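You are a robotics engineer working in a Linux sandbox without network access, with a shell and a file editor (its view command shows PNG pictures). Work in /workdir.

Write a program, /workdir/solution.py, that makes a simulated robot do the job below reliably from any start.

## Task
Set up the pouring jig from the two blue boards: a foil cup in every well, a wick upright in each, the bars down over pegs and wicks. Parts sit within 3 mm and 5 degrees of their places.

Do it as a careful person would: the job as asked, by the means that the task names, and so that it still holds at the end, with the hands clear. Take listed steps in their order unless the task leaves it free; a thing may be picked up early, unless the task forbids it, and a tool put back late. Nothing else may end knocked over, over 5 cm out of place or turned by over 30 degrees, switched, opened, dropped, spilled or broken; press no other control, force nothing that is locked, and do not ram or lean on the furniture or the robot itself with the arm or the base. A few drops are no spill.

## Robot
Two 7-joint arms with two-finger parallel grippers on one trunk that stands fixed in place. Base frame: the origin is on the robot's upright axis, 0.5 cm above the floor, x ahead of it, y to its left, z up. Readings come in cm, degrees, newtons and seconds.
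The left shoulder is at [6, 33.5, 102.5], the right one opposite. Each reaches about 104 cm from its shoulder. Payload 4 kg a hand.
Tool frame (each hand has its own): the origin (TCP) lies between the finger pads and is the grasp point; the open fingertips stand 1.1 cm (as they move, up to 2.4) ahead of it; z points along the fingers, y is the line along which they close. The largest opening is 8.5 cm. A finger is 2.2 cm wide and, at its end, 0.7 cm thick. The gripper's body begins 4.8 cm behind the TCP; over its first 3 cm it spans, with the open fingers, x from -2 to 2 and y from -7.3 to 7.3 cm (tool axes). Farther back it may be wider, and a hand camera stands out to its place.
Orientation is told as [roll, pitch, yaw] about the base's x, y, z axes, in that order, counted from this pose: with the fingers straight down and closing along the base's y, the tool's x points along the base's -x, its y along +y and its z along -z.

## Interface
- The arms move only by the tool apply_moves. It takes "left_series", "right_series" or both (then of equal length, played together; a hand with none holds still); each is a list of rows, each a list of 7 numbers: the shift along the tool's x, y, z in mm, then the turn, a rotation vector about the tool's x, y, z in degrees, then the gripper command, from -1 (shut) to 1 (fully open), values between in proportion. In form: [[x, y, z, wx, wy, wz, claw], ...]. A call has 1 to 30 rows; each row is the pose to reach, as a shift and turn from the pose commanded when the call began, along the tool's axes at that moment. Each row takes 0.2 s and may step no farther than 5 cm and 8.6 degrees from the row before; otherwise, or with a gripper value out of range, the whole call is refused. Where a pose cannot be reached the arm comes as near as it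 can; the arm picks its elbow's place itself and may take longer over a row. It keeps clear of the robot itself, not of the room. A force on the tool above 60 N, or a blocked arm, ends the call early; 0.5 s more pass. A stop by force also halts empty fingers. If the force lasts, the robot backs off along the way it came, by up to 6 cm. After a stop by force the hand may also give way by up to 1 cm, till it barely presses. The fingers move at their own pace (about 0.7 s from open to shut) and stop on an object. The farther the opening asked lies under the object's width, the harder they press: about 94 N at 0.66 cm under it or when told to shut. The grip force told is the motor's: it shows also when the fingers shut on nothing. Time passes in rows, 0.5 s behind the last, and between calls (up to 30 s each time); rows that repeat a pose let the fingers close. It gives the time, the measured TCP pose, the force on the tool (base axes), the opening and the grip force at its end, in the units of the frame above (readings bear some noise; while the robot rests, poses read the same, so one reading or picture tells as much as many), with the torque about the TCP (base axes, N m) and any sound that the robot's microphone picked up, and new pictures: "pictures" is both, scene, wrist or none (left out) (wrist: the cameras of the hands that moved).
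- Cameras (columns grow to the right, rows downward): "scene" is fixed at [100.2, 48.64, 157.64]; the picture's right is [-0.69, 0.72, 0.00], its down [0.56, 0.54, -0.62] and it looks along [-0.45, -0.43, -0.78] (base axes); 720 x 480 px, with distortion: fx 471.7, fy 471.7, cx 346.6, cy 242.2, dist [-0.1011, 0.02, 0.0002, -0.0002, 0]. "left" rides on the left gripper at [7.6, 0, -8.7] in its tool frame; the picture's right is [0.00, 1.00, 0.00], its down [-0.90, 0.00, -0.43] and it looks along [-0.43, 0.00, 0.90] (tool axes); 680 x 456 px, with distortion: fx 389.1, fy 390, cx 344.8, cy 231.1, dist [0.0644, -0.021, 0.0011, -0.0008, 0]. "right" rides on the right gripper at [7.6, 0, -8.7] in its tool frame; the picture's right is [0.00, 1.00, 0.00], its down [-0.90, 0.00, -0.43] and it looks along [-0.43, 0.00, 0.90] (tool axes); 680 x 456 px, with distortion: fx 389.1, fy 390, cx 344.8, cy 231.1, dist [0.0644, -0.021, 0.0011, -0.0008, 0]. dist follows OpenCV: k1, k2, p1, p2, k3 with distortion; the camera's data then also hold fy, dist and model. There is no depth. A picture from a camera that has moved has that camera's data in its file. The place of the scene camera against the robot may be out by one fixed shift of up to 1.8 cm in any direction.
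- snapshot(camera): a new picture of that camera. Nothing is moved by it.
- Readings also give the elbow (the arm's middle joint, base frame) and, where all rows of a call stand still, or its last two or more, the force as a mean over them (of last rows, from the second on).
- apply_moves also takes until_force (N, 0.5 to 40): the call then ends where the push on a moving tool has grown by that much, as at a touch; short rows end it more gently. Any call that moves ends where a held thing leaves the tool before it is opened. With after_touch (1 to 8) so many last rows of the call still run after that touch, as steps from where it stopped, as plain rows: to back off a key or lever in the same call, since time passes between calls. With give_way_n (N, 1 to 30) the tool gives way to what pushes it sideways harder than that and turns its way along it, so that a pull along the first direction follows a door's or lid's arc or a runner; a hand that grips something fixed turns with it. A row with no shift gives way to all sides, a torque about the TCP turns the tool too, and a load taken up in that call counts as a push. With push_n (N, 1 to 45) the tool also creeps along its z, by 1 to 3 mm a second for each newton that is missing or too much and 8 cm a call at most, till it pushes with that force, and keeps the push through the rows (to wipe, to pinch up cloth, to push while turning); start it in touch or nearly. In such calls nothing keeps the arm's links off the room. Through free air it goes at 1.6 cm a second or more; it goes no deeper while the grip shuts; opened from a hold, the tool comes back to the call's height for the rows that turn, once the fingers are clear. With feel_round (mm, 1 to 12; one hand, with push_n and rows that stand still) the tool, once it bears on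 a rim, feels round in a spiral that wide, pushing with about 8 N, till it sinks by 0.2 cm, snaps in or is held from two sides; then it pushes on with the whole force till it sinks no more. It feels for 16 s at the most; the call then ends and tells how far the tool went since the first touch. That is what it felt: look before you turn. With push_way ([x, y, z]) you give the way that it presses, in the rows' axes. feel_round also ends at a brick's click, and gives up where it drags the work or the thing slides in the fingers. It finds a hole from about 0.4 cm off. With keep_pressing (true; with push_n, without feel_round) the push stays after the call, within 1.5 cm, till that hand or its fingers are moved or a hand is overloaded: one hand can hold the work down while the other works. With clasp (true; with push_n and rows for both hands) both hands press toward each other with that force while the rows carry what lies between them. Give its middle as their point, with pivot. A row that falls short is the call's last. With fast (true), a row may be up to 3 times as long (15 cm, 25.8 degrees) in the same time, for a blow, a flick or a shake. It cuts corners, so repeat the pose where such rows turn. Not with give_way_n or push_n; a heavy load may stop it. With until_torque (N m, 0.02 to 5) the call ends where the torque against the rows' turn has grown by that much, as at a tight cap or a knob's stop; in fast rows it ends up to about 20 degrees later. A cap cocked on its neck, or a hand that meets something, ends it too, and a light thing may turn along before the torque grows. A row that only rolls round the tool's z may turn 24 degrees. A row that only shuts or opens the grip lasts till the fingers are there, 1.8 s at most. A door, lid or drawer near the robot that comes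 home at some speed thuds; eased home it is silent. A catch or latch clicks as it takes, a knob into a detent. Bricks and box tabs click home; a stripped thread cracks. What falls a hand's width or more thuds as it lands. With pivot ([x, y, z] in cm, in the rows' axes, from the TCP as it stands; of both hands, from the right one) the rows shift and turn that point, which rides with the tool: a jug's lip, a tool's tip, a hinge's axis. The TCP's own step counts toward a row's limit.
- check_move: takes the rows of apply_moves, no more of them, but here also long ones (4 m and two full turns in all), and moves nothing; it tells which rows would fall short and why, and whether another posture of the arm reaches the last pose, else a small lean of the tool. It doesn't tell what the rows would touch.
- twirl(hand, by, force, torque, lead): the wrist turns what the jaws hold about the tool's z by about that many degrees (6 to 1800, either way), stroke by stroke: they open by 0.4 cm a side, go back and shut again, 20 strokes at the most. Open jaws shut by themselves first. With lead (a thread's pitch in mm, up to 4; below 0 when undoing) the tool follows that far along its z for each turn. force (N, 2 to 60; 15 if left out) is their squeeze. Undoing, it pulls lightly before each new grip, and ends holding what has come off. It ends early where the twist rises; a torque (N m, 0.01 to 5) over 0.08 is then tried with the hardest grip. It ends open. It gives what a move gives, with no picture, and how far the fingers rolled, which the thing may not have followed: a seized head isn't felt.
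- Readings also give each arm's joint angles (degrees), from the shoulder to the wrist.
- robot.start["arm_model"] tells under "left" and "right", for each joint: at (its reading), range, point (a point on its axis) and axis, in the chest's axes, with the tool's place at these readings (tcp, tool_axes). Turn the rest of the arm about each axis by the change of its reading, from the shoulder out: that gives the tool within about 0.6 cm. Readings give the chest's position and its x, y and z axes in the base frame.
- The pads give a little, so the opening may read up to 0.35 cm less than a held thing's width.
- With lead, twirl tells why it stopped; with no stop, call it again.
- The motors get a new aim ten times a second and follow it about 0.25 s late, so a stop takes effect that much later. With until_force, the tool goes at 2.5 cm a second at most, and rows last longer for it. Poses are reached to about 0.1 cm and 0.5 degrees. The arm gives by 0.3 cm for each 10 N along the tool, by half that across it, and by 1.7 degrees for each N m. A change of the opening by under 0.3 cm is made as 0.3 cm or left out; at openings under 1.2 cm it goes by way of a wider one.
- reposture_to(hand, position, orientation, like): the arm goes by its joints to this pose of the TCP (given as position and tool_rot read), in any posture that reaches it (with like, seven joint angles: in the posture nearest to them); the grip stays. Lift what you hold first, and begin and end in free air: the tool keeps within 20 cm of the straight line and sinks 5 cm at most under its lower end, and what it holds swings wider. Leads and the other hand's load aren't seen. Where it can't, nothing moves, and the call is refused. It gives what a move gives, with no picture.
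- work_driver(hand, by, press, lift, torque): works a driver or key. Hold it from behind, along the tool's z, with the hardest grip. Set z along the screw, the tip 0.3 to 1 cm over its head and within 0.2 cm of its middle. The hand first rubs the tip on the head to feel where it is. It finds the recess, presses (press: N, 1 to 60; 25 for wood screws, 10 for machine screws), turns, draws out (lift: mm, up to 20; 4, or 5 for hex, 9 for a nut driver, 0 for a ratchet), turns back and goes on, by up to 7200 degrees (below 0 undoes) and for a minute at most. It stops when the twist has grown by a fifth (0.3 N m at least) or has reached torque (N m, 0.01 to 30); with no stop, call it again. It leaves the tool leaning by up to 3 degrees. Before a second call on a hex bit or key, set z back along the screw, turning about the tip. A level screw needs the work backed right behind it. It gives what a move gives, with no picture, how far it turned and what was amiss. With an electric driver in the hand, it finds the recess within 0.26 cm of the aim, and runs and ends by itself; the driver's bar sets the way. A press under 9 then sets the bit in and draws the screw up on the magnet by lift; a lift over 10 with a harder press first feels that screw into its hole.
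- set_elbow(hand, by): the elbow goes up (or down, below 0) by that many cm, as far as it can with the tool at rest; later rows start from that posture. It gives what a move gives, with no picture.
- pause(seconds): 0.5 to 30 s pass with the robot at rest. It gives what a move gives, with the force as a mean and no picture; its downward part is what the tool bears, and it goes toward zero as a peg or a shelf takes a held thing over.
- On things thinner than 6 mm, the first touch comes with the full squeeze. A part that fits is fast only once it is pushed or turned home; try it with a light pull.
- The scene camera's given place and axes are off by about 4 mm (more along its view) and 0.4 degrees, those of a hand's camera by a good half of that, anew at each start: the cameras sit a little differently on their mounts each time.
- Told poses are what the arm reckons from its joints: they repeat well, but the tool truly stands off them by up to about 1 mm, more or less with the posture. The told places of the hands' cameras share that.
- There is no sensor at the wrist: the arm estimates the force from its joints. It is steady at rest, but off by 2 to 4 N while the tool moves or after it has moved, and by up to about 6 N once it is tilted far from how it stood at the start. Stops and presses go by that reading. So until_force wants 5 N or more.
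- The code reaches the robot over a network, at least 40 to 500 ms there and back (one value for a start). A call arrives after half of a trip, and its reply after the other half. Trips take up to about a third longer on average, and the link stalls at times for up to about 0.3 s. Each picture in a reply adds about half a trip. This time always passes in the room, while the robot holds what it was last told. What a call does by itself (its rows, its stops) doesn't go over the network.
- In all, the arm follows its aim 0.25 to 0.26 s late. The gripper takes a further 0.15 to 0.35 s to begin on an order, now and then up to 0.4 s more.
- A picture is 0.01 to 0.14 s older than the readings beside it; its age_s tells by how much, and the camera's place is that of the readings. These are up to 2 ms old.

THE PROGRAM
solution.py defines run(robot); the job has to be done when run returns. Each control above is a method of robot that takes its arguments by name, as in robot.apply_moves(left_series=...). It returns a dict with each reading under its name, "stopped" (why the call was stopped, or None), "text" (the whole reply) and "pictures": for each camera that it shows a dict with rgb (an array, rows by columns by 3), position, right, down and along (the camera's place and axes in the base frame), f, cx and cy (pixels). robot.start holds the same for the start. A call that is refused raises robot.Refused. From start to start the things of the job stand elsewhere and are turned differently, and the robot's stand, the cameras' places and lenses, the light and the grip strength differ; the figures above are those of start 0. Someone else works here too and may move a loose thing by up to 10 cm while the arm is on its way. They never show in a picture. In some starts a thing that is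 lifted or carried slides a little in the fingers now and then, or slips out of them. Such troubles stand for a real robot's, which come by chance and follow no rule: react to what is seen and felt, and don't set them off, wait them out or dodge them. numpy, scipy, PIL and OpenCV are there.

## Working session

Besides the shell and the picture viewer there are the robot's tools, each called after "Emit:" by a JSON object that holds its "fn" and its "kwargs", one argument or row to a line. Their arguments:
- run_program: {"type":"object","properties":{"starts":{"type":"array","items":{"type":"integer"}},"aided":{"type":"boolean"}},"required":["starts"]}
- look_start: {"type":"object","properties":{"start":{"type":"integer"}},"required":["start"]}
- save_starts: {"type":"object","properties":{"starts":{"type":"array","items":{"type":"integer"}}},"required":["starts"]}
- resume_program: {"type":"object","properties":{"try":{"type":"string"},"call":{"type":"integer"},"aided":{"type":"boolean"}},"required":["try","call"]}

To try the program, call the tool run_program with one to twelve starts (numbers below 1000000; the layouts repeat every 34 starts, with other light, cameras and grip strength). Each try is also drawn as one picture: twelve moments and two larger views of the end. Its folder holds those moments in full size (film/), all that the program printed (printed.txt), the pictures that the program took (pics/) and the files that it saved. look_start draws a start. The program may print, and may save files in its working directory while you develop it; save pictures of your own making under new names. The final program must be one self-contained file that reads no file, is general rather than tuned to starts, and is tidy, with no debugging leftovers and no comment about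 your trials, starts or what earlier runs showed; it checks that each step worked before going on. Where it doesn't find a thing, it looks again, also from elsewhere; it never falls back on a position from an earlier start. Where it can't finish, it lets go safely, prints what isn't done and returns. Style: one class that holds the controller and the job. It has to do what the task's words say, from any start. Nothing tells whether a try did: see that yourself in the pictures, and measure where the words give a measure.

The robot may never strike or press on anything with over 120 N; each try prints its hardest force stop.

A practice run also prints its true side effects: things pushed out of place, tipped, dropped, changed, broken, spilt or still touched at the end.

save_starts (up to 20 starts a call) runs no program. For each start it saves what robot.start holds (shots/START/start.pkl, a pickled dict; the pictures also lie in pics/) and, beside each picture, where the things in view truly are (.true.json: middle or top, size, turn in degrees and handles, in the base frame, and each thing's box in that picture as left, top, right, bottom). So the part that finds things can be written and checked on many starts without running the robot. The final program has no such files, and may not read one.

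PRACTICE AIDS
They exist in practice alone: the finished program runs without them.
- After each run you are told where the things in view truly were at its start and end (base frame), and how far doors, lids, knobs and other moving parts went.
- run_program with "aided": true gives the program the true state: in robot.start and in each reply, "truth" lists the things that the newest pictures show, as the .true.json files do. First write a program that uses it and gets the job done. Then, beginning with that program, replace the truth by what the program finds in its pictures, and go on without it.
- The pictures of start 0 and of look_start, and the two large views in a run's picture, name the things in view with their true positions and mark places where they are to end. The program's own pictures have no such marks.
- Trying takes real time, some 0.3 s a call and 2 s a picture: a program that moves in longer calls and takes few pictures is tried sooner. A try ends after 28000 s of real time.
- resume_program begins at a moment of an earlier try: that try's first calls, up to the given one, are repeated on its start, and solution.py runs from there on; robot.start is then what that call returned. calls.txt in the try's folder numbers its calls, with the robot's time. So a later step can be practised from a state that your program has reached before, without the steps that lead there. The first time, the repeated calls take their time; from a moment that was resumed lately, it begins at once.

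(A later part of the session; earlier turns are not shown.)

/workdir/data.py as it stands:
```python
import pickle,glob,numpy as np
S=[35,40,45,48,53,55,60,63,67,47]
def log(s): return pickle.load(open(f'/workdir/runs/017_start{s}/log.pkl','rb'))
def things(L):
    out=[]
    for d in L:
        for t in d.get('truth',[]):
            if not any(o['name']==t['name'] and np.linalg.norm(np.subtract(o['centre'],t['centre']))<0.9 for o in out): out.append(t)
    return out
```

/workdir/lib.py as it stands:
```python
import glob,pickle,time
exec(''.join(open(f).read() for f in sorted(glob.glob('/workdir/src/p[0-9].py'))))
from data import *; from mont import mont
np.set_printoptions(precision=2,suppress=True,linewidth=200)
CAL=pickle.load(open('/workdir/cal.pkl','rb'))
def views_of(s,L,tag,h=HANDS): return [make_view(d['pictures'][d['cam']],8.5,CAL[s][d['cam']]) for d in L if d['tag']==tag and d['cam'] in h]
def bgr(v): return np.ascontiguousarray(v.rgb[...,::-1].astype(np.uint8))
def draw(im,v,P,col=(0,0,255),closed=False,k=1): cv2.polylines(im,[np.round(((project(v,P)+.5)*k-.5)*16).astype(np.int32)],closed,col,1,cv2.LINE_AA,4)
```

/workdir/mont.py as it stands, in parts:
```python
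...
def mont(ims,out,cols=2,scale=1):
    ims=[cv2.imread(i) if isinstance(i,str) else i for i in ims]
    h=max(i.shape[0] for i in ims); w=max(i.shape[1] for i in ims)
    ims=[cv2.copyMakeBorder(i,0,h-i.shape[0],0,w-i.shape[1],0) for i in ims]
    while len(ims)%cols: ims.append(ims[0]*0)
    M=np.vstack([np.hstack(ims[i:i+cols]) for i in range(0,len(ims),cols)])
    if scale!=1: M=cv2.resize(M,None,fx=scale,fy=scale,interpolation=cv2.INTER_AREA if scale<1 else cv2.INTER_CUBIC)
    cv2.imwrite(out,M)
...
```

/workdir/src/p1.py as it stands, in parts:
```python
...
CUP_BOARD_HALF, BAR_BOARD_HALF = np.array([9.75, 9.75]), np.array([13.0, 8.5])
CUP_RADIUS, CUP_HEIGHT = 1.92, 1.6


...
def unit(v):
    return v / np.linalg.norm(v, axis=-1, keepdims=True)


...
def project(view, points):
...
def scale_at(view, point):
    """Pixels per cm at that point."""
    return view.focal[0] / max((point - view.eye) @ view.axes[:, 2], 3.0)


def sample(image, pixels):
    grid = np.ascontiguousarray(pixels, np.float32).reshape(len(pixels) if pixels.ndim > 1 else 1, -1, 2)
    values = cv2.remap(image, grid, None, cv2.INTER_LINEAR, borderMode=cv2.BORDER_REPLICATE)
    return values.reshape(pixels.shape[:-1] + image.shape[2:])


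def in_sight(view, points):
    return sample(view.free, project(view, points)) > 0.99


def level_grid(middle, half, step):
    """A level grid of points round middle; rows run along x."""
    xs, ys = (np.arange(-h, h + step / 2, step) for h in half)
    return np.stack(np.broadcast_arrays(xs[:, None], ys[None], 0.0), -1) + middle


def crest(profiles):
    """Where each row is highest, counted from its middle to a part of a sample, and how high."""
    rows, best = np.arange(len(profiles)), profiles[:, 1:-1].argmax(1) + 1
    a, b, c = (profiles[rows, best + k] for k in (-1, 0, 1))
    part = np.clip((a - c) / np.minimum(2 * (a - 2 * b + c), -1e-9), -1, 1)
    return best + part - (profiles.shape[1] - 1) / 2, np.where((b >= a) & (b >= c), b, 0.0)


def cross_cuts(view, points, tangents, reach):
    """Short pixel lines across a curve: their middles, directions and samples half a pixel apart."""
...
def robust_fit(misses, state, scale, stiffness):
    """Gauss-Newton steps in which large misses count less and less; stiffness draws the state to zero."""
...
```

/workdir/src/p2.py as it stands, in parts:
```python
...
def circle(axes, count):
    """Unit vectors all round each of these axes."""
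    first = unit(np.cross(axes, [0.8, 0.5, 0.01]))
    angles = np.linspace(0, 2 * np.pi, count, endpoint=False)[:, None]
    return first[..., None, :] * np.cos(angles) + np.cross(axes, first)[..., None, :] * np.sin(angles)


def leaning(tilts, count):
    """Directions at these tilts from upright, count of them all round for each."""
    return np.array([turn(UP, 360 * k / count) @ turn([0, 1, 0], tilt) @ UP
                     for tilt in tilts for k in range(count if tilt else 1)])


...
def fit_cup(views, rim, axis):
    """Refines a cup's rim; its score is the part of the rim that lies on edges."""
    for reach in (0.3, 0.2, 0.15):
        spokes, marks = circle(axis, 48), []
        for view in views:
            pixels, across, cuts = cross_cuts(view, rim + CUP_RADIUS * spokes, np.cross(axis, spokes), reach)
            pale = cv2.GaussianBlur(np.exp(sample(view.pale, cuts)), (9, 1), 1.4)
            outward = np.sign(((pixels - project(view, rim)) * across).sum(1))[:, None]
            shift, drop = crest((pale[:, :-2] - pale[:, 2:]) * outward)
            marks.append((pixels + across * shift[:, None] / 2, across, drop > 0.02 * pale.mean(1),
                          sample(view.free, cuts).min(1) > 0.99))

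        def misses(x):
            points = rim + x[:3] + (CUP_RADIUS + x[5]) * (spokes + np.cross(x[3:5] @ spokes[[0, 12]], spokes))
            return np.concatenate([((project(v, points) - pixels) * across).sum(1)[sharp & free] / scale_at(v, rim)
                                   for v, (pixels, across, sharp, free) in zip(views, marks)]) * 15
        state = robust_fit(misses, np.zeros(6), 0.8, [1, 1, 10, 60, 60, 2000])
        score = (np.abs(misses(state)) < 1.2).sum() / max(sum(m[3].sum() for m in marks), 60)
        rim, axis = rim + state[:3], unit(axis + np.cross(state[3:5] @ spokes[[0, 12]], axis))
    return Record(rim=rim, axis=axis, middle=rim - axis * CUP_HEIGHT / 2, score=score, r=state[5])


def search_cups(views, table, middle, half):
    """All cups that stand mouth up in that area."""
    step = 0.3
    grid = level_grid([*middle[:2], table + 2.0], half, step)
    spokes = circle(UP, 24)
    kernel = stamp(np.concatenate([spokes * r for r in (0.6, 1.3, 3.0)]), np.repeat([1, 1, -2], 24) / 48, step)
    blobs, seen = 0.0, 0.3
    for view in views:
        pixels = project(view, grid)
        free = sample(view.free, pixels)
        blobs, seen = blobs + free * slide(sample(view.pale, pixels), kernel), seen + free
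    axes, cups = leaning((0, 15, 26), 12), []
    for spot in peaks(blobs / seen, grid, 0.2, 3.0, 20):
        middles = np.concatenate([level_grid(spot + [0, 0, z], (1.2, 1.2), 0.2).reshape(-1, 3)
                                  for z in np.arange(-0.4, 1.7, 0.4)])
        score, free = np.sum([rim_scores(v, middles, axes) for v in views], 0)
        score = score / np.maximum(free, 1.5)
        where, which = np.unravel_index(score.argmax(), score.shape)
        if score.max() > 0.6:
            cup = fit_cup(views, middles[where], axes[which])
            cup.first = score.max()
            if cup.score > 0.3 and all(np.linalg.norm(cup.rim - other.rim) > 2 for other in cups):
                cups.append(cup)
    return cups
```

```bash
cd /workdir && python3 - <<'E'
s=open('src/p2.py').read()
s=s.replace(", r=state[5])",")").replace("            cup.first = score.max()\n","").replace("if cup.score > 0.3 and","if cup.score + score.max() > 1.38 and").replace("score.max() > 0.6:","score.max() > 0.65:")
open('src/p2.py','w').write(s)
s=open('src/p1.py').read()
s=s.replace("CUP_RADIUS, CUP_HEIGHT = 1.92, 1.6\n","CUP_RADIUS, CUP_HEIGHT = 1.94, 1.6\nWICK_LENGTH, TAB_RADIUS = 3.5, 0.625\n")
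open('src/p1.py','w').write(s)
E
cat > src/p3.py <<'E'


# ---------------------------------------------------------------- finding wicks

def thin_lines(view, point):
    """How strongly each pixel belongs to something pale and as thin as a wick near that point."""
    size = 2 * int(0.22 * scale_at(view, point) + 1.5) + 1
    disc = cv2.getStructuringElement(cv2.MORPH_ELLIPSE, (size, size))
    lines = np.clip(cv2.morphologyEx(view.pale, cv2.MORPH_TOPHAT, disc) / 0.35 - 0.3, 0, 1)
    return cv2.dilate(lines, np.ones((3, 3), np.uint8)) * view.free


def stem_marks(view, points, axis, reach):
    """The middle of a pale line across each point: pixels, directions, contrast, and which are in sight."""
    pixels, across, cuts = cross_cuts(view, points, axis, reach)
    aside = across[:, None] * (0.17 * scale_at(view, points.mean(0)) + 2)
    middle, one, other = (cv2.GaussianBlur(sample(view.pale, cuts + k * aside), (9, 1), 1.5) for k in (0, 1, -1))
    shift, height = crest(np.exp(middle) - (np.exp(one) + np.exp(other)) / 2)
    column = np.round(shift + (cuts.shape[1] - 1) / 2).astype(int)
    contrast = (middle - np.maximum(one, other))[np.arange(len(points)), column] * (height > 0)
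    side_on = np.linalg.norm(np.cross(unit(points - view.eye), axis), axis=1) > 0.2
    return pixels + across * shift[:, None] / 2, across, contrast, side_on & (sample(view.free, cuts).min(1) > 0.99)


def tab_score(views, foot, axis):
    """How much the picture changes beside the stem where a tab would be."""
    changes = []
    for view in views:
        aside = unit(np.cross(foot - view.eye, axis) + 1e-9)
        points = foot + np.multiply.outer([[0.42, -0.42], [0.95, -0.95]], aside)
        if in_sight(view, points).all():
            on, off = sample(view.log, project(view, points))
            changes.append(np.minimum(np.linalg.norm(on - off, axis=1) / 0.4, 1).mean())
    return np.mean(changes) if changes else 0.0


def fit_wick(views, middle, axis):
    """Refines a stem's line, then finds its two ends and which of them has the tab."""
    along = np.linspace(-1.3, 1.3, 14)[:, None]
    for reach in (0.25, 0.12):
        ways = circle(axis, 4)[:2]
        marks = [stem_marks(v, middle + along * axis, axis, reach) for v in views]

        def misses(x):
            points = middle + x[:2] @ ways + along * (axis + x[2:] @ ways)
            return np.concatenate([((project(v, points) - pixels) * across).sum(1)[seen & (contrast > 0.1)]
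                                   for v, (pixels, across, contrast, seen) in zip(views, marks)])
        state = robust_fit(misses, np.zeros(4), 0.6, 3.0)
        middle, axis = middle + state[:2] @ ways, unit(axis + state[2:] @ ways)
    along = np.arange(-4.0, 4.01, 0.1)
    marks = [stem_marks(v, middle + along[:, None] * axis, axis, 0.0) for v in views]
    profile = (sum(np.clip(contrast / 0.3, 0, 1) * seen for _, _, contrast, seen in marks)
               / np.maximum(sum(m[3] for m in marks), 2))
    best = Record(score=-1.0)
    for way, tip in product((1, -1), np.arange(0.6, 2.7, 0.05)):
        back = tip - way * along
        stem, beyond = (back > 0) & (back < 2.6), (back < 0) & (back > -0.8) | (back > WICK_LENGTH + 0.4)
        step = profile[(back > 0) & (back < 0.5)].mean() - profile[(back < 0) & (back > -0.5)].mean()
        foot = middle + way * axis * (tip - WICK_LENGTH)
        if step > 0.15:
            parts = profile[stem].mean() - profile[beyond].mean(), step, tab_score(views, foot, axis)
            if np.mean(parts) > best.score:
                best = Record(foot=foot, axis=way * axis, score=np.mean(parts), parts=parts,
                              middle=foot + way * axis * WICK_LENGTH / 2)
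    return best


def search_wicks(views, table, middle, half):
    """All wicks in that area, standing, leaning or lying, the clearest first."""
    lines = [thin_lines(v, np.array([*middle[:2], table])) for v in views]
    spots = []
    for height in (0.4, 1.2, 2.3, 3.1):
        grid = level_grid([*middle[:2], table + height], half, 0.12)
        pixels = [project(v, grid) for v in views]
        agree = (sum(sample(image, p) for image, p in zip(lines, pixels))
                 / np.maximum(sum(sample(v.free, p) for v, p in zip(views, pixels)), 2.5))
        agree = cv2.GaussianBlur(agree, (0, 0), 0.8)
        top = (agree > 0.4) & (agree >= cv2.dilate(agree, np.ones((13, 13), np.uint8)))
        spots += zip(agree[top], grid[top])
    axes = np.concatenate([leaning((0, 82), 72), leaning((10, 20, 30), 24), leaning(np.arange(38, 91, 7.4), 48)])
    along = np.arange(-2.8, 2.9, 0.4)
    offsets, guesses = axes[:, None] * along[:, None], []
    for _, spot in sorted(spots, key=lambda s: -s[0])[:300]:
        pixels = [project(v, spot + offsets) for v in views]
        agree = (sum(sample(image, p) for image, p in zip(lines, pixels))
                 / np.maximum(sum(sample(v.free, p) for v, p in zip(views, pixels)), 2.5))
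        agree = cv2.blur(agree * (spot[2] + offsets[..., 2] > table), (7, 1))[:, 3:-3]
        which, where = np.unravel_index(agree.argmax(), agree.shape)
        guesses.append((agree.max(), spot + offsets[which, where + 3], axes[which]))
    fits = [fit_wick(views, point, axis) for score, point, axis in sorted(guesses, key=lambda g: -g[0])[:70]
            if score > 0.45]
    wicks = []
    for wick in sorted(fits, key=lambda w: -w.score):
        if wick.score > 0.3 and all(np.linalg.norm(wick.middle - other.middle) > 0.7 for other in wicks):
            wicks.append(wick)
    return wicks
E
cat > t5.py <<'E'
from lib import *
import sys
for s in ([int(a) for a in sys.argv[1:]] or S):
    L=log(s); T=[t for t in things(L) if 'straight wick' in t['name']]; V=views_of(s,L,'wicks')+views_of(s,L,'bars')
    t0=time.time(); C=search_wicks(V,CAL[s]['jigright'][2],CAL[s]['boards'][1],(22,26)); print(s,len(C),len(T),round(time.time()-t0,1),np.array([c.score for c in C]))
    for c in C:
        t=min(T,key=lambda t:np.linalg.norm(t['centre']-c.middle)); e=c.middle-t['centre']
        if np.abs(e).max()>0.2 or c.score<0.6 or abs(np.degrees(np.arccos(c.axis[2]))-t['tilt'])>4: print('  ',e,round(np.degrees(np.arccos(c.axis[2]))),t['tilt'],np.array(c.parts),round(c.score,2))
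    for t in T:
        if min(np.linalg.norm(t['centre']-c.middle) for c in C)>0.5: print('   missed',t['centre'],t['tilt'],[bool(in_sight(v,t['centre'])) for v in V])
E
python3 t5.py
```

```text
35 40 8 2.5 [0.93 0.91 0.74 0.73 0.71 0.7  0.69 0.68 0.64 0.63 0.62 0.6  0.57 0.57 0.57 0.55 0.54 0.54 0.53 0.53 0.51 0.51 0.49 0.49 0.46 0.45 0.44 0.43 0.43 0.43 0.42 0.42 0.41 0.39 0.36 0.35 0.35 0.34 0.31
 0.31]
   [-0.05  0.25  0.09] 54 58 [0.96 0.9  0.93] 0.93
   [-0.07  0.07  0.3 ] 1 0 [0.91 0.81 1.  ] 0.91
   [ 8.43  1.57 -0.73] 100 0 [0.65 0.6  0.97] 0.74
   [11.21 -0.39 -0.9 ] 54 58 [0.73 0.74 0.73] 0.73
   [7.59 6.54 0.47] 125 58 [0.63 0.49 1.  ] 0.71
   [-0.05 -0.02  0.35] 1 0 [0.62 0.63 0.87] 0.7
   [6.67 5.29 1.82] 140 58 [0.76 0.91 0.4 ] 0.69
   [-2.32  6.64 -0.63] 36 0 [0.55 0.81 0.67] 0.68
   [ 8.96  1.8  -1.47] 38 0 [0.42 0.51 1.  ] 0.64
   [-0.23 -0.64 -0.57] 156 0 [0.64 0.75 0.51] 0.63
   [10.14 -0.36  0.19] 41 58 [0.57 0.39 0.9 ] 0.62
   [7.35 5.83 1.01] 55 58 [0.48 0.41 0.89] 0.6
   [10.09 -1.3   0.34] 116 58 [0.52 0.45 0.75] 0.57
   [5.57 4.74 0.19] 158 0 [0.49 0.34 0.88] 0.57
   [15.12  3.11 -1.53] 124 0 [0.85 0.62 0.23] 0.57
   [-1.71 -6.75 -0.05] 147 0 [0.44 0.72 0.48] 0.55
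   [3.88 6.36 1.22] 119 0 [0.41 0.46 0.75] 0.54
   [ 0.81 -6.53 -0.04] 154 0 [0.5  0.4  0.71] 0.54
   [-0.57 -6.63  0.08] 108 0 [0.53 0.56 0.5 ] 0.53
   [5.28 4.51 1.17] 101 0 [0.36 0.36 0.86] 0.53
   [  0.74 -10.65   1.17] 144 0 [0.22 0.56 0.77] 0.51
   [-0.03 -1.32 -0.52] 99 58 [0.67 0.42 0.45] 0.51
   [-0.07 -0.33  0.97] 29 0 [0.43 0.62 0.42] 0.49
   [5.41 6.29 0.31] 38 0 [0.29 0.25 0.92] 0.49
   [5.13 7.94 0.6 ] 29 0 [0.29 0.31 0.78] 0.46
   [ 1.72  1.14 -2.21] 150 0 [0.38 0.39 0.58] 0.45
   [ 5.51  8.12 -0.72] 20 0 [0.34 0.41 0.58] 0.44
   [-1.66  2.7  -1.18] 6 0 [0.26 0.48 0.56] 0.43
   [ 8.65  6.17 -0.67] 53 0 [0.21 0.36 0.72] 0.43
   [ 9.74 -0.82 -1.99] 84 0 [0.12 0.16 1.  ] 0.43
   [0.08 0.28 1.25] 36 0 [0.45 0.34 0.47] 0.42
   [-1.57  2.49 -0.35] 7 0 [0.38 0.44 0.43] 0.42
   [ 5.59  5.8  -0.42] 36 0 [0.1  0.4  0.74] 0.41
   [ 1.49 -8.54 -1.46] 24 0 [0.1  0.36 0.71] 0.39
   [-2.1  -6.22 -0.53] 129 0 [0.31 0.22 0.55] 0.36
   [12.15 -9.13 -1.09] 135 0 [0.35 0.34 0.35] 0.35
   [0.12 0.26 0.85] 22 0 [0.21 0.51 0.31] 0.35
   [-0.56 -1.   -0.73] 136 0 [0.22 0.49 0.32] 0.34
   [-0.5   0.6  -2.26] 48 0 [0.15 0.38 0.4 ] 0.31
   [-0.3  -1.18 -0.58] 135 0 [0.22 0.51 0.19] 0.31
   missed [63.5, 0.6, 78.4] 0 [True, True, True, False, False]
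   missed [60.3, -10.1, 78.4] 0 [True, True, True, True, False]
   missed [67.6, -26.1, 77.6] 0 [True, False, True, True, True]
   missed [64.4, -26.4, 77.6] 0 [True, False, True, True, True]
   missed [71.3, -25.4, 77.6] 0 [True, False, True, True, True]
40 34 8 2.2 [0.92 0.86 0.86 0.74 0.73 0.69 0.66 0.62 0.57 0.55 0.54 0.52 0.51 0.5  0.48 0.48 0.48 0.45 0.44 0.44 0.44 0.44 0.42 0.42 0.41 0.41 0.4  0.39 0.38 0.37 0.36 0.36 0.34 0.31]
   [0.09 0.04 0.25] 1 0 [0.8  0.83 0.95] 0.86
   [-0.03  0.05  0.32] 1 0 [0.79 0.81 0.97] 0.86
   [ 6.62  1.78 -0.51] 80 0 [0.61 0.86 0.74] 0.74
   [ 0.43 -0.06 -0.67] 8 0 [0.74 0.46 1.  ] 0.73
   [ 5.65 -4.25 -0.44] 76 0 [0.61 0.45 1.  ] 0.69
   [ 4.13 -8.36  1.27] 119 0 [0.32 0.79 0.86] 0.66
   [0.02 0.01 0.31] 7 0 [0.4  0.67 0.78] 0.62
   [ 6.6   2.64 -0.54] 41 0 [0.53 0.27 0.91] 0.57
   [ 6.52  1.65 -0.62] 33 0 [0.36 0.33 0.95] 0.55
   [5.48 0.55 0.64] 61 0 [0.23 0.46 0.93] 0.54
   [ 0.63  0.41 -0.65] 94 0 [0.49 0.43 0.66] 0.52
   [ 5.71  2.81 -0.08] 84 98 [0.37 0.15 1.  ] 0.51
   [  3.63 -11.89   0.55] 134 98 [0.62 0.66 0.2 ] 0.5
   [ 5.65  1.87 -0.17] 95 98 [0.21 0.26 0.98] 0.48
   [ 7.07  2.81 -0.98] 120 0 [0.22 0.29 0.94] 0.48
   [ 0.03 -0.19  2.27] 156 0 [0.31 0.5  0.63] 0.48
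   [-0.26 -0.59 -0.13] 19 0 [0.33 0.46 0.56] 0.45
   [ 8.01 -4.58  0.47] 52 98 [0.44 0.61 0.28] 0.44
   [-0.6  -0.86 -0.74] 138 0 [0.3  0.72 0.3 ] 0.44
   [ 0.33 -0.19  1.  ] 126 98 [0.42 0.83 0.06] 0.44
   [-0.84 -0.5   2.6 ] 132 0 [0.19 0.68 0.44] 0.44
   [5.01 0.36 0.19] 134 98 [0.1  0.37 0.78] 0.42
   [6.6  2.83 0.16] 134 0 [0.11 0.55 0.59] 0.42
   [0.56 0.47 0.54] 34 0 [0.21 0.81 0.22] 0.41
   [-0.76 -0.55 -0.86] 39 0 [0.2  0.16 0.87] 0.41
   [0.56 0.93 0.75] 49 0 [0.27 0.7  0.23] 0.4
   [ 8.59 -4.39  0.01] 42 98 [0.28 0.21 0.66] 0.39
   [ 6.81 -4.01  1.61] 61 98 [0.44 0.2  0.5 ] 0.38
   [-1.22  0.84  0.15] 39 98 [0.16 0.52 0.42] 0.37
   [-0.36  0.06 -1.83] 33 0 [0.37 0.25 0.47] 0.36
   [ 6.84 -3.56  0.77] 138 98 [0.31 0.28 0.48] 0.36
   [-0.22 -1.23 -0.88] 126 0 [0.29 0.65 0.09] 0.34
   [ 3.18 -8.27  0.41] 138 0 [0.18 0.21 0.53] 0.31
   missed [53.4, -19.5, 78.1] 0 [False, False, False, False, False]
   missed [71.7, -19.7, 77.3] 0 [True, True, False, True, False]
   missed [51.1, -29.6, 77.3] 0 [True, True, False, False, False]
   missed [70.6, -27.4, 77.3] 0 [True, True, True, True, True]
45 36 7 2.4 [0.87 0.83 0.77 0.76 0.76 0.62 0.62 0.6  0.59 0.59 0.56 0.55 0.53 0.53 0.52 0.52 0.51 0.51 0.5  0.48 0.48 0.46 0.45 0.44 0.42 0.4  0.4  0.39 0.39 0.39 0.39 0.39 0.39 0.38 0.34 0.3 ]
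   [-0.07 -0.06  0.25] 0 0 [0.81 0.82 0.99] 0.87
   [0.01 0.04 0.52] 1 0 [0.78 0.7  1.  ] 0.83
   [-0.02 -0.02  0.27] 4 0 [0.67 0.63 1.  ] 0.77
   [ 0.3   0.22 -1.09] 5 0 [0.74 0.74 0.8 ] 0.76
   [  6.11 -11.43  -1.37] 93 0 [0.63 0.65 1.  ] 0.76
   [ 6.09 -3.11 -0.37] 72 0 [0.54 0.32 1.  ] 0.62
   [-0.64 -0.48 -0.95] 148 0 [0.43 0.81 0.61] 0.62
   [ 0.16  0.39 -1.24] 10 0 [0.52 0.93 0.36] 0.6
   [ 6.77 -2.66 -1.  ] 67 0 [0.49 0.29 1.  ] 0.59
   [ 5.73 -4.21 -0.11] 90 0 [0.37 0.51 0.9 ] 0.59
   [  6.13 -10.52  -1.31] 96 0 [0.38 0.31 1.  ] 0.56
   [ 7.07  3.58 -1.09] 41 0 [0.49 0.46 0.72] 0.55
   [-0.03  0.48 -0.37] 164 0 [0.39 0.66 0.55] 0.53
   [ 0.   -0.32  1.05] 20 0 [0.22 0.5  0.86] 0.53
   [  9.59 -16.41  -1.46] 130 0 [0.6  0.54 0.43] 0.52
   [ 0.23 -1.31 -0.97] 122 0 [0.15 0.75 0.66] 0.52
   [ 6.21 -9.52 -1.29] 67 0 [0.26 0.31 0.97] 0.51
   [-5.18 -0.21 -1.97] 21 0 [0.63 0.82 0.07] 0.51
   [-0.08  0.25 -0.76] 15 0 [0.46 0.26 0.78] 0.5
   [-5.05 -1.23 -0.57] 168 0 [0.21 0.36 0.88] 0.48
   [-0.28 -0.25 -0.39] 155 0 [0.26 0.58 0.6 ] 0.48
   [-1.01 -9.75 -1.61] 112 0 [0.48 0.33 0.56] 0.46
   [ 5.07 -4.25  0.55] 122 0 [0.18 0.17 1.  ] 0.45
   [-0.98 -8.55 -1.85] 96 0 [0.36 0.38 0.59] 0.44
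   [ 14.82 -16.55  -2.44] 121 0 [0.71 0.28 0.28] 0.42
   [ 0.33 -0.46 -1.59] 3 0 [0.23 0.42 0.57] 0.4
   [-0.31 -0.71 -0.45] 157 0 [0.44 0.54 0.21] 0.4
   [-2.33  1.4  -1.94] 91 0 [0.27 0.47 0.44] 0.39
   [-0.38 -0.81 -0.89] 143 0 [0.42 0.59 0.16] 0.39
   [-0.91 -7.53 -1.76] 95 0 [0.43 0.2  0.54] 0.39
   [2.79 6.23 1.58] 157 0 [0.2  0.3  0.67] 0.39
   [2.22 6.06 0.08] 21 0 [0.17 0.25 0.74] 0.39
   [  8.02 -15.48  -0.91] 44 0 [0.37 0.35 0.44] 0.39
   [-4.97 -0.57  1.48] 159 0 [0.3  0.3  0.53] 0.38
   [  9.79 -17.97  -0.71] 126 0 [0.13 0.47 0.41] 0.34
   [ 10.85 -18.54  -0.25] 59 0 [0.29 0.34 0.28] 0.3
   missed [48.1, -13.0, 79.0] 0 [True, True, False, False, False]
   missed [56.6, -18.4, 79.0] 0 [True, True, True, True, True]
   missed [63.0, -10.0, 79.0] 0 [True, True, False, True, False]
   missed [46.8, -35.4, 78.2] 0 [False, False, True, True, False]
   missed [65.9, -11.0, 78.2] 0 [True, True, False, True, False]
48 34 7 2.7 [0.96 0.94 0.93 0.91 0.9  0.88 0.83 0.8  0.75 0.73 0.63 0.59 0.54 0.52 0.51 0.51 0.5  0.5  0.48 0.47 0.46 0.46 0.46 0.45 0.45 0.43 0.43 0.4  0.39 0.38 0.37 0.35 0.31 0.31]
   [ 4.13  1.56 -0.71] 5 0 [0.91 0.91 1.  ] 0.94
   [ 0.05 -0.01  0.27] 0 0 [0.87 0.87 1.  ] 0.91
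   [ 0.   -0.09  0.23] 1 0 [0.83 0.86 1.  ] 0.9
   [ 0.04 -0.04  0.02] 103 98 [0.94 0.74 0.95] 0.88
   [-0.03 -0.27 -0.04] 97 98 [0.94 0.73 0.81] 0.83
   [ 0.08  0.36 -0.26] 99 98 [0.87 0.55 0.99] 0.8
   [ 8.73 -8.8  -2.14] 116 0 [0.57 0.67 1.  ] 0.75
   [ 8.51 -1.08 -1.09] 97 0 [0.59 0.78 0.82] 0.73
   [-0.09 -1.54  1.32] 5 98 [0.49 0.55 0.84] 0.63
   [ 2.36 -0.16 -1.65] 90 0 [0.77 0.77 0.23] 0.59
   [-0.76 -0.73 -0.92] 137 0 [0.46 0.84 0.31] 0.54
   [ 8.73 -3.75 -1.65] 76 0 [0.23 0.33 1.  ] 0.52
   [4.03 4.46 0.41] 143 98 [0.38 0.37 0.8 ] 0.51
   [ 1.67 -0.06  1.42] 165 98 [0.48 0.4  0.64] 0.51
   [ 8.56 -4.46 -1.56] 86 0 [0.31 0.2  1.  ] 0.5
   [2.54 4.49 2.09] 64 98 [0.42 0.53 0.56] 0.5
   [ 1.41 -0.1  -1.65] 98 0 [0.44 0.3  0.71] 0.48
   [11.39  3.74  0.52] 46 98 [0.41 0.37 0.62] 0.47
   [-0.06  1.52  0.42] 109 98 [0.36 0.35 0.68] 0.46
   [ 1.61  2.85 -2.  ] 90 0 [0.19 0.79 0.4 ] 0.46
   [13.79 -9.48 -2.14] 54 0 [0.48 0.41 0.48] 0.46
   [-0.73  1.84  1.82] 31 98 [0.31 0.23 0.82] 0.45
   [-0.28  0.24 -2.19] 66 0 [0.21 0.35 0.78] 0.45
   [ 8.47 -1.78 -1.17] 90 0 [0.14 0.24 0.92] 0.43
   [-0.9   0.36  1.32] 142 98 [0.33 0.49 0.46] 0.43
   [1.97 8.33 0.8 ] 44 98 [0.13 0.27 0.78] 0.4
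   [9.09 7.4  0.35] 142 98 [0.42 0.6  0.15] 0.39
   [ 1.    3.78 -0.96] 148 0 [0.26 0.43 0.46] 0.38
   [ 8.12 -0.74 -0.32] 39 0 [0.16 0.17 0.76] 0.37
   [-0.46 -1.26 -0.95] 124 0 [0.26 0.71 0.08] 0.35
   [ 1.45 -0.88 -2.05] 92 0 [0.17 0.16 0.6 ] 0.31
   [ 0.94 -4.56 -0.21] 139 0 [0.14 0.16 0.61] 0.31
53 31 7 2.5 [0.95 0.91 0.8  0.78 0.74 0.72 0.64 0.63 0.59 0.59 0.58 0.54 0.53 0.53 0.52 0.5  0.49 0.47 0.46 0.45 0.45 0.44 0.43 0.43 0.42 0.39 0.38 0.37 0.37 0.37 0.35]
   [ 0.86 -5.31  0.16] 1 0 [0.86 0.88 0.98] 0.91
   [-0.14 -0.04  0.2 ] 1 0 [0.74 0.7  0.96] 0.8
   [ 3.77 -2.04  1.35] 99 98 [0.76 0.6  0.98] 0.78
   [ 4.13 -0.72  1.2 ] 96 98 [0.61 0.73 0.88] 0.74
   [6.24 5.78 0.15] 49 98 [0.7  0.8  0.65] 0.72
   [-0.1  -1.17 -0.58] 137 0 [0.3  0.79 0.82] 0.64
   [ 4.19 -7.94 -0.15] 92 98 [0.19 0.7  1.  ] 0.63
   [-0.07 -0.27 -0.11] 11 0 [0.55 0.65 0.58] 0.59
   [-0.03 -0.2  -0.36] 9 0 [0.43 0.75 0.59] 0.59
   [-0.24 -0.93 -0.61] 148 0 [0.31 0.89 0.53] 0.58
   [5.02 3.52 1.78] 40 98 [0.45 0.37 0.8 ] 0.54
   [-0.18  0.12 -0.65] 9 0 [0.51 0.48 0.62] 0.53
   [ 4.46 -0.26  0.74] 27 98 [0.35 0.26 1.  ] 0.53
   [ 0.62  0.3  -2.22] 32 0 [0.36 0.69 0.5 ] 0.52
   [ 0.88 -5.13 -1.13] 10 0 [0.43 0.7  0.35] 0.5
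   [ 3.11 -4.24 -0.58] 32 0 [0.34 0.3  0.83] 0.49
   [-0.48 -0.71 -0.94] 143 0 [0.3  0.64 0.46] 0.47
   [-0.8   0.3  -0.07] 51 98 [0.42 0.44 0.52] 0.46
   [ 4.18  2.66 -0.68] 9 0 [0.28 0.38 0.7 ] 0.45
   [5.68 6.19 0.74] 121 98 [0.27 0.3  0.77] 0.45
   [ 4.18 -1.72  1.93] 152 0 [0.11 0.39 0.81] 0.44
   [ 4.39 10.52 -1.17] 150 0 [0.09 0.45 0.76] 0.43
   [-0.3  -0.48 -0.59] 159 0 [0.31 0.49 0.47] 0.43
   [-0.31 -0.05 -0.  ] 175 0 [0.25 0.47 0.54] 0.42
   [  2.26 -20.03   0.22] 113 98 [0.43 0.49 0.26] 0.39
   [11.51 -5.44  0.21] 44 0 [0.08 0.23 0.82] 0.38
   [ 3.98 -1.77  0.95] 152 0 [0.21 0.34 0.56] 0.37
   [  6.43 -15.43   1.96] 121 98 [0.42 0.35 0.34] 0.37
   [ 6.83 -4.14  1.29] 159 0 [0.23 0.21 0.67] 0.37
   [ 4.82 -4.52 -1.82] 6 0 [0.02 0.16 0.87] 0.35
   missed [55.5, -47.6, 77.8] 0 [False, False, True, True, False]
   missed [72.1, -31.5, 78.6] 0 [True, True, False, True, False]
55 38 7 2.6 [0.95 0.89 0.84 0.81 0.75 0.7  0.67 0.67 0.63 0.59 0.59 0.58 0.58 0.58 0.57 0.56 0.54 0.54 0.53 0.53 0.52 0.52 0.47 0.45 0.44 0.43 0.42 0.41 0.41 0.4  0.39 0.39 0.36 0.35 0.35 0.35 0.34 0.34]
   [-0.11  0.03  0.27] 1 0 [0.9  0.79 0.99] 0.89
   [-0.07  0.05  0.37] 1 0 [0.76 0.79 0.98] 0.84
   [-0.09 -0.    0.32] 2 0 [0.72 0.72 1.  ] 0.81
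   [3.51 6.07 2.21] 144 98 [0.55 0.71 1.  ] 0.75
   [ 8.05 10.76 -1.29] 124 0 [0.8  0.32 0.98] 0.7
   [ 0.34 -0.18 -1.23] 5 0 [0.78 0.92 0.32] 0.67
   [6.72 8.14 0.95] 126 0 [0.58 0.76 0.67] 0.67
   [3.29 8.6  1.67] 144 98 [0.47 0.42 1.  ] 0.63
   [4.62 0.7  0.48] 98 98 [0.39 0.4  1.  ] 0.59
   [ 8.03 -9.26  1.2 ] 127 98 [0.61 0.84 0.33] 0.59
   [-0.55 -0.8  -0.58] 146 0 [0.44 0.88 0.44] 0.58
   [3.78 1.66 1.29] 89 98 [0.57 0.17 1.  ] 0.58
   [ 6.13 -8.86 -1.59] 149 0 [0.59 0.68 0.45] 0.58
   [-0.77 -0.23  0.4 ] 113 98 [0.52 0.5  0.68] 0.57
   [ 5.47 -5.31 -0.21] 92 98 [0.06 0.61 1.  ] 0.56
   [ 8.89 -9.77  0.46] 129 98 [0.77 0.28 0.57] 0.54
   [3.92 8.66 0.74] 68 98 [0.44 0.2  0.97] 0.54
   [-0.2  -0.33  0.82] 11 0 [0.34 0.49 0.76] 0.53
   [ 9.64 -9.77 -0.21] 40 98 [0.3  0.28 1.  ] 0.53
   [4.3  8.15 0.09] 44 98 [0.26 0.55 0.76] 0.52
   [-0.38  0.27 -1.61] 20 0 [0.37 0.43 0.76] 0.52
   [  6.62 -17.96  -0.05] 44 98 [0.47 0.41 0.53] 0.47
   [-0.12  0.29 -0.75] 13 0 [0.35 0.33 0.66] 0.45
   [-0.15 -1.07 -0.72] 138 0 [0.26 0.65 0.41] 0.44
   [-0.22  0.44 -1.5 ] 9 0 [0.34 0.5  0.46] 0.43
   [  2.89 -17.98   1.9 ] 171 0 [0.26 0.67 0.32] 0.42
   [-0.58  0.45 -0.85] 30 0 [0.22 0.5  0.52] 0.41
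   [ 4.99 -0.65  0.08] 85 98 [0.07 0.18 0.97] 0.41
   [-0.19 -0.21  0.22] 170 0 [0.36 0.45 0.39] 0.4
   [-0.3   0.85 -2.18] 56 0 [0.26 0.59 0.32] 0.39
   [ 7.28 -9.09  1.19] 140 98 [0.41 0.41 0.36] 0.39
   [  3.01 -13.74   0.31] 132 98 [0.3  0.4  0.38] 0.36
   [ 6.88 -9.74  1.62] 122 98 [0.19 0.5  0.37] 0.35
   [ 10.63 -18.68  -1.94] 126 0 [0.36 0.39 0.3 ] 0.35
   [-2.22  4.32 -1.73] 89 0 [0.28 0.25 0.52] 0.35
   [9.96 5.16 0.92] 130 98 [0.16 0.5  0.37] 0.34
   [-0.28 -0.17 -0.38] 14 0 [0.19 0.2  0.64] 0.34
   missed [77.3, -10.0, 78.0] 0 [True, True, False, True, False]
   missed [65.1, -18.2, 78.0] 0 [True, True, False, False, False]
60 31 7 2.7 [0.92 0.92 0.91 0.91 0.89 0.86 0.8  0.79 0.68 0.63 0.58 0.54 0.54 0.53 0.53 0.5  0.49 0.47 0.47 0.46 0.45 0.43 0.43 0.43 0.41 0.38 0.35 0.33 0.32 0.31 0.31]
   [0.09 0.1  0.31] 1 0 [0.89 0.87 0.98] 0.91
   [ 1.56 -4.24  0.26] 1 0 [0.83 0.91 1.  ] 0.91
   [ 0.07  0.32 -0.18] 97 98 [0.95 0.82 0.92] 0.89
   [0.02 0.03 0.41] 1 0 [0.79 0.8  1.  ] 0.86
   [0.01 0.03 0.36] 1 0 [0.57 0.82 1.  ] 0.8
   [ 8.86 -1.01 -1.08] 89 0 [0.77 0.68 0.93] 0.79
   [ 0.27 -0.1  -0.15] 175 0 [0.79 0.83 0.44] 0.68
   [10.15 -3.62 -2.47] 94 0 [0.29 0.59 1.  ] 0.63
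   [-0.11 -0.93  1.72] 9 98 [0.47 0.52 0.76] 0.58
   [10.02 -2.49 -2.38] 82 0 [0.44 0.19 1.  ] 0.54
   [ 1.86 -1.05 -1.86] 91 0 [0.67 0.36 0.57] 0.54
   [ 9.    6.44 -1.4 ] 43 0 [0.49 0.46 0.64] 0.53
   [ 0.12  0.61 -0.56] 159 0 [0.64 0.55 0.39] 0.53
   [ 8.31  5.72 -0.64] 124 0 [0.34 0.5  0.68] 0.5
   [ 9.56 -0.73 -1.76] 68 0 [0.21 0.3  0.97] 0.49
   [ 0.06 -0.26  1.33] 174 98 [0.38 0.3  0.74] 0.47
   [ 0.25 -0.06 -0.51] 11 0 [0.37 0.68 0.36] 0.47
   [-0.02  0.54  0.33] 21 0 [0.29 0.5  0.59] 0.46
   [ 1.62 -5.37 -0.77] 140 0 [0.21 0.44 0.68] 0.45
   [-0.93 -0.43 -0.44] 141 0 [0.24 0.53 0.51] 0.43
   [0.68 0.53 0.79] 39 0 [0.26 0.63 0.4 ] 0.43
   [ 0.18 -0.68  0.68] 28 98 [0.25 0.56 0.47] 0.43
   [ -0.83 -12.84  -0.61] 25 0 [0.31 0.26 0.66] 0.41
   [  9.63 -16.07  -1.12] 133 0 [0.3  0.5  0.35] 0.38
   [ 4.63 -9.22 -1.7 ] 146 0 [0.27 0.35 0.43] 0.35
   [ 8.42 -0.65 -0.33] 38 0 [0.04 0.16 0.81] 0.33
   [ 1.05 -4.52 -1.13] 39 0 [0.15 0.15 0.66] 0.32
   [-0.11 -0.83 -1.05] 140 0 [0.29 0.3  0.34] 0.31
   [11.77 -7.55 -0.89] 146 0 [0.5  0.37 0.07] 0.31
63 39 7 2.5 [0.9  0.89 0.85 0.75 0.73 0.72 0.71 0.7  0.59 0.59 0.57 0.52 0.52 0.51 0.5  0.49 0.49 0.48 0.48 0.46 0.46 0.46 0.45 0.45 0.45 0.44 0.44 0.44 0.42 0.41 0.41 0.41 0.39 0.37 0.35 0.34 0.33 0.32 0.32]
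   [-0.04  0.01  0.31] 1 0 [0.87 0.84 0.99] 0.9
   [ 4.4  -0.61  0.32] 2 0 [0.81 0.85 1.  ] 0.89
   [-0.05  0.01  0.27] 1 0 [0.83 0.72 0.99] 0.85
   [-0.12  0.22  0.6 ] 2 0 [0.67 0.58 1.  ] 0.75
   [11.34  3.01 -1.02] 88 0 [0.58 0.76 0.85] 0.73
   [0.11 0.17 0.41] 10 0 [0.55 0.78 0.83] 0.72
   [-0.05  0.14  0.38] 6 0 [0.5  0.82 0.82] 0.71
   [-0.05 -0.05  0.19] 5 0 [0.41 0.72 0.97] 0.7
   [-0.52 -0.39 -1.19] 37 0 [0.54 0.41 0.84] 0.59
   [12.44 -1.83 -2.36] 84 0 [0.45 0.33 1.  ] 0.59
   [-0.36 -0.15 -1.64] 8 0 [0.47 0.51 0.74] 0.57
   [ 0.25  0.35 -1.23] 4 0 [0.47 0.46 0.62] 0.52
   [10.97  2.4  -0.57] 38 0 [0.29 0.33 0.92] 0.52
   [ 0.25 -0.19 -0.96] 10 0 [0.51 0.69 0.33] 0.51
   [ 14.59 -20.5   -1.66] 121 0 [0.48 0.5  0.51] 0.5
   [ 0.16  0.88 -0.55] 133 0 [0.34 0.69 0.45] 0.49
   [13.83 -8.46 -1.57] 128 0 [0.59 0.86 0.  ] 0.49
   [-0.62 -0.76 -0.79] 143 0 [0.4  0.77 0.27] 0.48
   [ 12.28 -16.44  -2.34] 125 0 [0.44 0.5  0.49] 0.48
   [ 4.54 -1.92 -0.77] 129 0 [0.18 0.73 0.47] 0.46
   [-0.19  0.09 -2.1 ] 41 0 [0.48 0.36 0.55] 0.46
   [-1.02 -0.49 -0.3 ] 52 0 [0.44 0.31 0.62] 0.46
   [11.5   7.36 -0.57] 125 0 [0.2  0.15 1.  ] 0.45
   [ 0.37 -0.05 -1.66] 11 0 [0.45 0.5  0.4 ] 0.45
   [ 3.59 10.88  1.05] 150 0 [0.34 0.3  0.7 ] 0.45
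   [ 6.53 -9.47 -1.61] 135 0 [0.41 0.6  0.32] 0.44
   [11.06  0.7  -0.93] 98 0 [0.14 0.17 1.  ] 0.44
   [ 0.08 -0.89 -0.37] 139 0 [0.32 0.44 0.55] 0.44
   [12.87 -0.23 -2.65] 59 0 [0.14 0.33 0.77] 0.42
   [14.44  3.33 -1.66] 124 0 [0.16 0.18 0.9 ] 0.41
   [13.85  2.76 -1.09] 124 0 [0.23 0.19 0.79] 0.41
   [12.17  8.15 -1.3 ] 55 0 [0.22 0.3  0.7 ] 0.41
   [ 0.62 -0.1  -0.5 ] 5 0 [0.41 0.48 0.27] 0.39
   [11.45  4.1  -1.03] 37 0 [0.09 0.25 0.76] 0.37
   [ 11.83 -16.98  -1.72] 134 0 [0.56 0.33 0.17] 0.35
   [ 0.38  0.88 -2.52] 65 0 [0.28 0.41 0.32] 0.34
   [ 4.25  3.33 -1.87] 96 0 [0.41 0.29 0.29] 0.33
   [  9.14 -12.25  -1.69] 42 0 [0.2  0.43 0.34] 0.32
   [-0.36 -1.2  -0.9 ] 127 0 [0.28 0.51 0.16] 0.32
   missed [52.9, -15.9, 78.0] 0 [False, True, False, True, False]
   missed [54.5, -44.0, 78.0] 0 [True, False, True, True, False]
67 29 7 2.3 [0.95 0.93 0.93 0.92 0.76 0.66 0.58 0.58 0.57 0.57 0.54 0.5  0.5  0.49 0.49 0.48 0.47 0.45 0.44 0.43 0.43 0.42 0.42 0.4  0.39 0.39 0.36 0.34 0.3 ]
   [0.   0.05 0.21] 1 0 [0.9  0.88 1.  ] 0.93
   [  3.53 -12.48   0.03] 98 98 [0.98 0.9  0.88] 0.92
   [ 7.41 -7.77  1.1 ] 73 98 [0.88 0.46 0.93] 0.76
   [ 0.21 -0.19  0.11] 172 0 [0.71 0.9  0.38] 0.66
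   [6.31 4.17 1.06] 48 98 [0.37 0.48 0.89] 0.58
   [-0.35 -0.31 -1.32] 158 0 [0.65 0.36 0.72] 0.58
   [ 8.75 -1.03  0.27] 47 98 [0.33 0.5  0.89] 0.57
   [ 0.75 -0.03  0.59] 153 0 [0.24 0.59 0.87] 0.57
   [6.38 3.61 1.54] 62 98 [0.44 0.19 1.  ] 0.54
   [-0.14 -1.48  0.89] 131 98 [0.48 0.5  0.52] 0.5
   [-0.68 -1.74  1.81] 26 98 [0.24 0.31 0.93] 0.5
   [-0.21 -1.34  0.43] 117 98 [0.6  0.4  0.48] 0.49
   [ 7.95 -0.94  0.98] 57 98 [0.38 0.21 0.87] 0.49
   [4.07 0.57 1.54] 156 0 [0.28 0.35 0.8 ] 0.48
   [ 0.21  0.2  -0.19] 171 0 [0.44 0.32 0.65] 0.47
   [ 7.61 -3.75  2.05] 40 98 [0.28 0.24 0.83] 0.45
   [ 8.01 -3.46  1.5 ] 38 98 [0.37 0.26 0.67] 0.44
   [  4.2  -14.26   3.66] 57 98 [0.27 0.27 0.75] 0.43
   [ 0.03  0.37 -1.72] 9 0 [0.34 0.39 0.55] 0.43
   [-0.15 -0.97 -0.66] 143 0 [0.39 0.8  0.08] 0.42
   [  8.19 -13.46  -0.16] 92 98 [0.01 0.25 1.  ] 0.42
   [24.92  2.02 -0.92] 130 0 [0.46 0.41 0.33] 0.4
   [-0.25  0.55 -1.9 ] 11 0 [0.18 0.45 0.54] 0.39
   [ 9.17 -3.18  0.31] 56 98 [0.13 0.17 0.87] 0.39
   [ 6.95 -7.54  1.91] 36 98 [0.06 0.22 0.81] 0.36
   [-0.41 -0.16 -0.68] 163 0 [0.24 0.43 0.34] 0.34
   [24.46  2.32 -0.44] 130 0 [0.36 0.42 0.13] 0.3
   missed [58.7, -28.6, 78.2] 0 [True, True, False, False, False]
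   missed [57.4, -46.6, 77.4] 0 [False, False, False, False, False]
47 33 8 2.4 [0.89 0.88 0.86 0.79 0.77 0.75 0.74 0.74 0.73 0.67 0.65 0.65 0.62 0.62 0.55 0.5  0.48 0.47 0.47 0.46 0.44 0.43 0.42 0.42 0.42 0.41 0.39 0.37 0.37 0.35 0.35 0.35 0.32]
   [-0.09  0.1   0.41] 1 0 [0.81 0.87 1.  ] 0.89
   [0.02 0.24 0.21] 1 0 [0.79 0.94 0.91] 0.88
   [ 8.9   5.49 -1.48] 117 0 [0.94 0.76 0.89] 0.86
   [0.01 0.05 0.2 ] 2 0 [0.73 0.65 1.  ] 0.79
   [-0.    0.02  0.31] 3 0 [0.47 0.87 0.98] 0.77
   [ 8.8  -1.43 -1.18] 93 0 [0.65 0.62 0.96] 0.75
   [ 6.52  5.82 -1.21] 109 0 [0.63 0.65 0.95] 0.74
   [-0.01  0.13  0.3 ] 3 0 [0.57 0.71 0.93] 0.74
   [ -6.72 -16.41  -2.43] 95 0 [0.53 0.85 0.82] 0.73
   [ 7.96 -0.69 -2.55] 83 0 [0.41 0.59 1.  ] 0.67
   [ 9.15  4.59 -1.35] 100 0 [0.43 0.77 0.75] 0.65
   [ 0.41 -0.01 -1.15] 7 0 [0.76 0.91 0.28] 0.65
   [ 8.1  -0.64 -0.13] 145 0 [0.43 0.8  0.64] 0.62
   [ 8.15  5.06 -0.36] 143 0 [0.36 0.6  0.9 ] 0.62
   [ 0.22 -0.12  0.3 ] 172 0 [0.72 0.79 0.15] 0.55
   [ 2.05 -5.92 -1.38] 144 0 [0.26 0.65 0.59] 0.5
   [-0.54 -0.68 -0.45] 151 0 [0.21 0.69 0.55] 0.48
   [ 7.66  3.68 -2.33] 87 0 [0.24 0.31 0.87] 0.47
   [  7.09 -12.73  -1.09] 126 0 [0.49 0.5  0.42] 0.47
   [ 0.35 -0.47  0.59] 176 0 [0.26 0.44 0.69] 0.46
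   [  8.71 -13.52  -2.39] 125 0 [0.76 0.3  0.24] 0.44
   [-0.52  0.19 -1.54] 33 0 [0.36 0.74 0.18] 0.43
   [-0.64 -0.57 -0.87] 139 0 [0.44 0.48 0.35] 0.42
   [ -1.71 -12.52  -0.59] 159 0 [0.26 0.26 0.75] 0.42
   [ 0.36 -0.09 -0.34] 28 0 [0.34 0.44 0.48] 0.42
   [-0.05  0.04  1.44] 159 0 [0.33 0.46 0.46] 0.41
   [0.7  1.09 0.74] 49 0 [0.29 0.76 0.11] 0.39
   [-2.6  -3.55 -0.02] 148 0 [0.37 0.32 0.42] 0.37
   [ 6.74  2.67 -1.44] 86 0 [-0.06  0.25  0.91] 0.37
   [-0.04  0.18  1.72] 161 0 [0.4  0.49 0.16] 0.35
   [-1.29 -3.07 -1.42] 60 0 [0.16 0.35 0.52] 0.35
   [-0.67 -4.33  1.19] 146 0 [0.38 0.23 0.43] 0.35
   [-0.28 -0.17 -1.43] 43 0 [0.33 0.19 0.45] 0.32
   missed [61.0, 1.7, 77.1] 0 [True, True, False, False, False]
   missed [60.8, -6.4, 77.1] 0 [True, True, False, False, False]
```

```bash
cd /workdir && cat >> lib.py <<'E'
def crop(v,P,r=3.2,n=220,im=None):
    p=project(v,P); k=n/(2*r*scale_at(v,P)); M=np.array([[k,0,n/2-k*p[0]],[0,k,n/2-k*p[1]]])
    return cv2.warpAffine(bgr(v) if im is None else im,M,(n,n),flags=cv2.INTER_CUBIC),M
def dots(im,M,v,P,col=(0,0,255)):
    for p in project(v,np.reshape(P,(-1,3))): cv2.circle(im,tuple(int(round(a)) for a in M@[*p,1]),1,col,-1)
def grey(a,lo,hi): return cv2.cvtColor(np.clip((a-lo)/(hi-lo)*255,0,255).astype(np.uint8),cv2.COLOR_GRAY2BGR)
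E
cat > t4.py <<'E'
from lib import *
ims=[]
for s,P in ((35,[60.3,-10.1,78.4]),(35,[66,-26.1,77.6]),(40,[70.6,-27.4,77.3]),(45,[56.6,-18.4,79]),(63,[54.5,-44,78])):
    L=log(s); V=[v for v in views_of(s,L,'wicks')+views_of(s,L,'bars') if in_sight(v,P)]; V=(V+V)[:4]
    for v in V: ims.append(crop(v,np.array(P),2.8,170)[0])
    for v in V: ims.append(crop(v,np.array(P),2.8,170,grey(v.pale,3.3,5.5))[0])
mont(ims,'v/r3.png',8)
E
python3 t4.py
```

```text
(no output)
```

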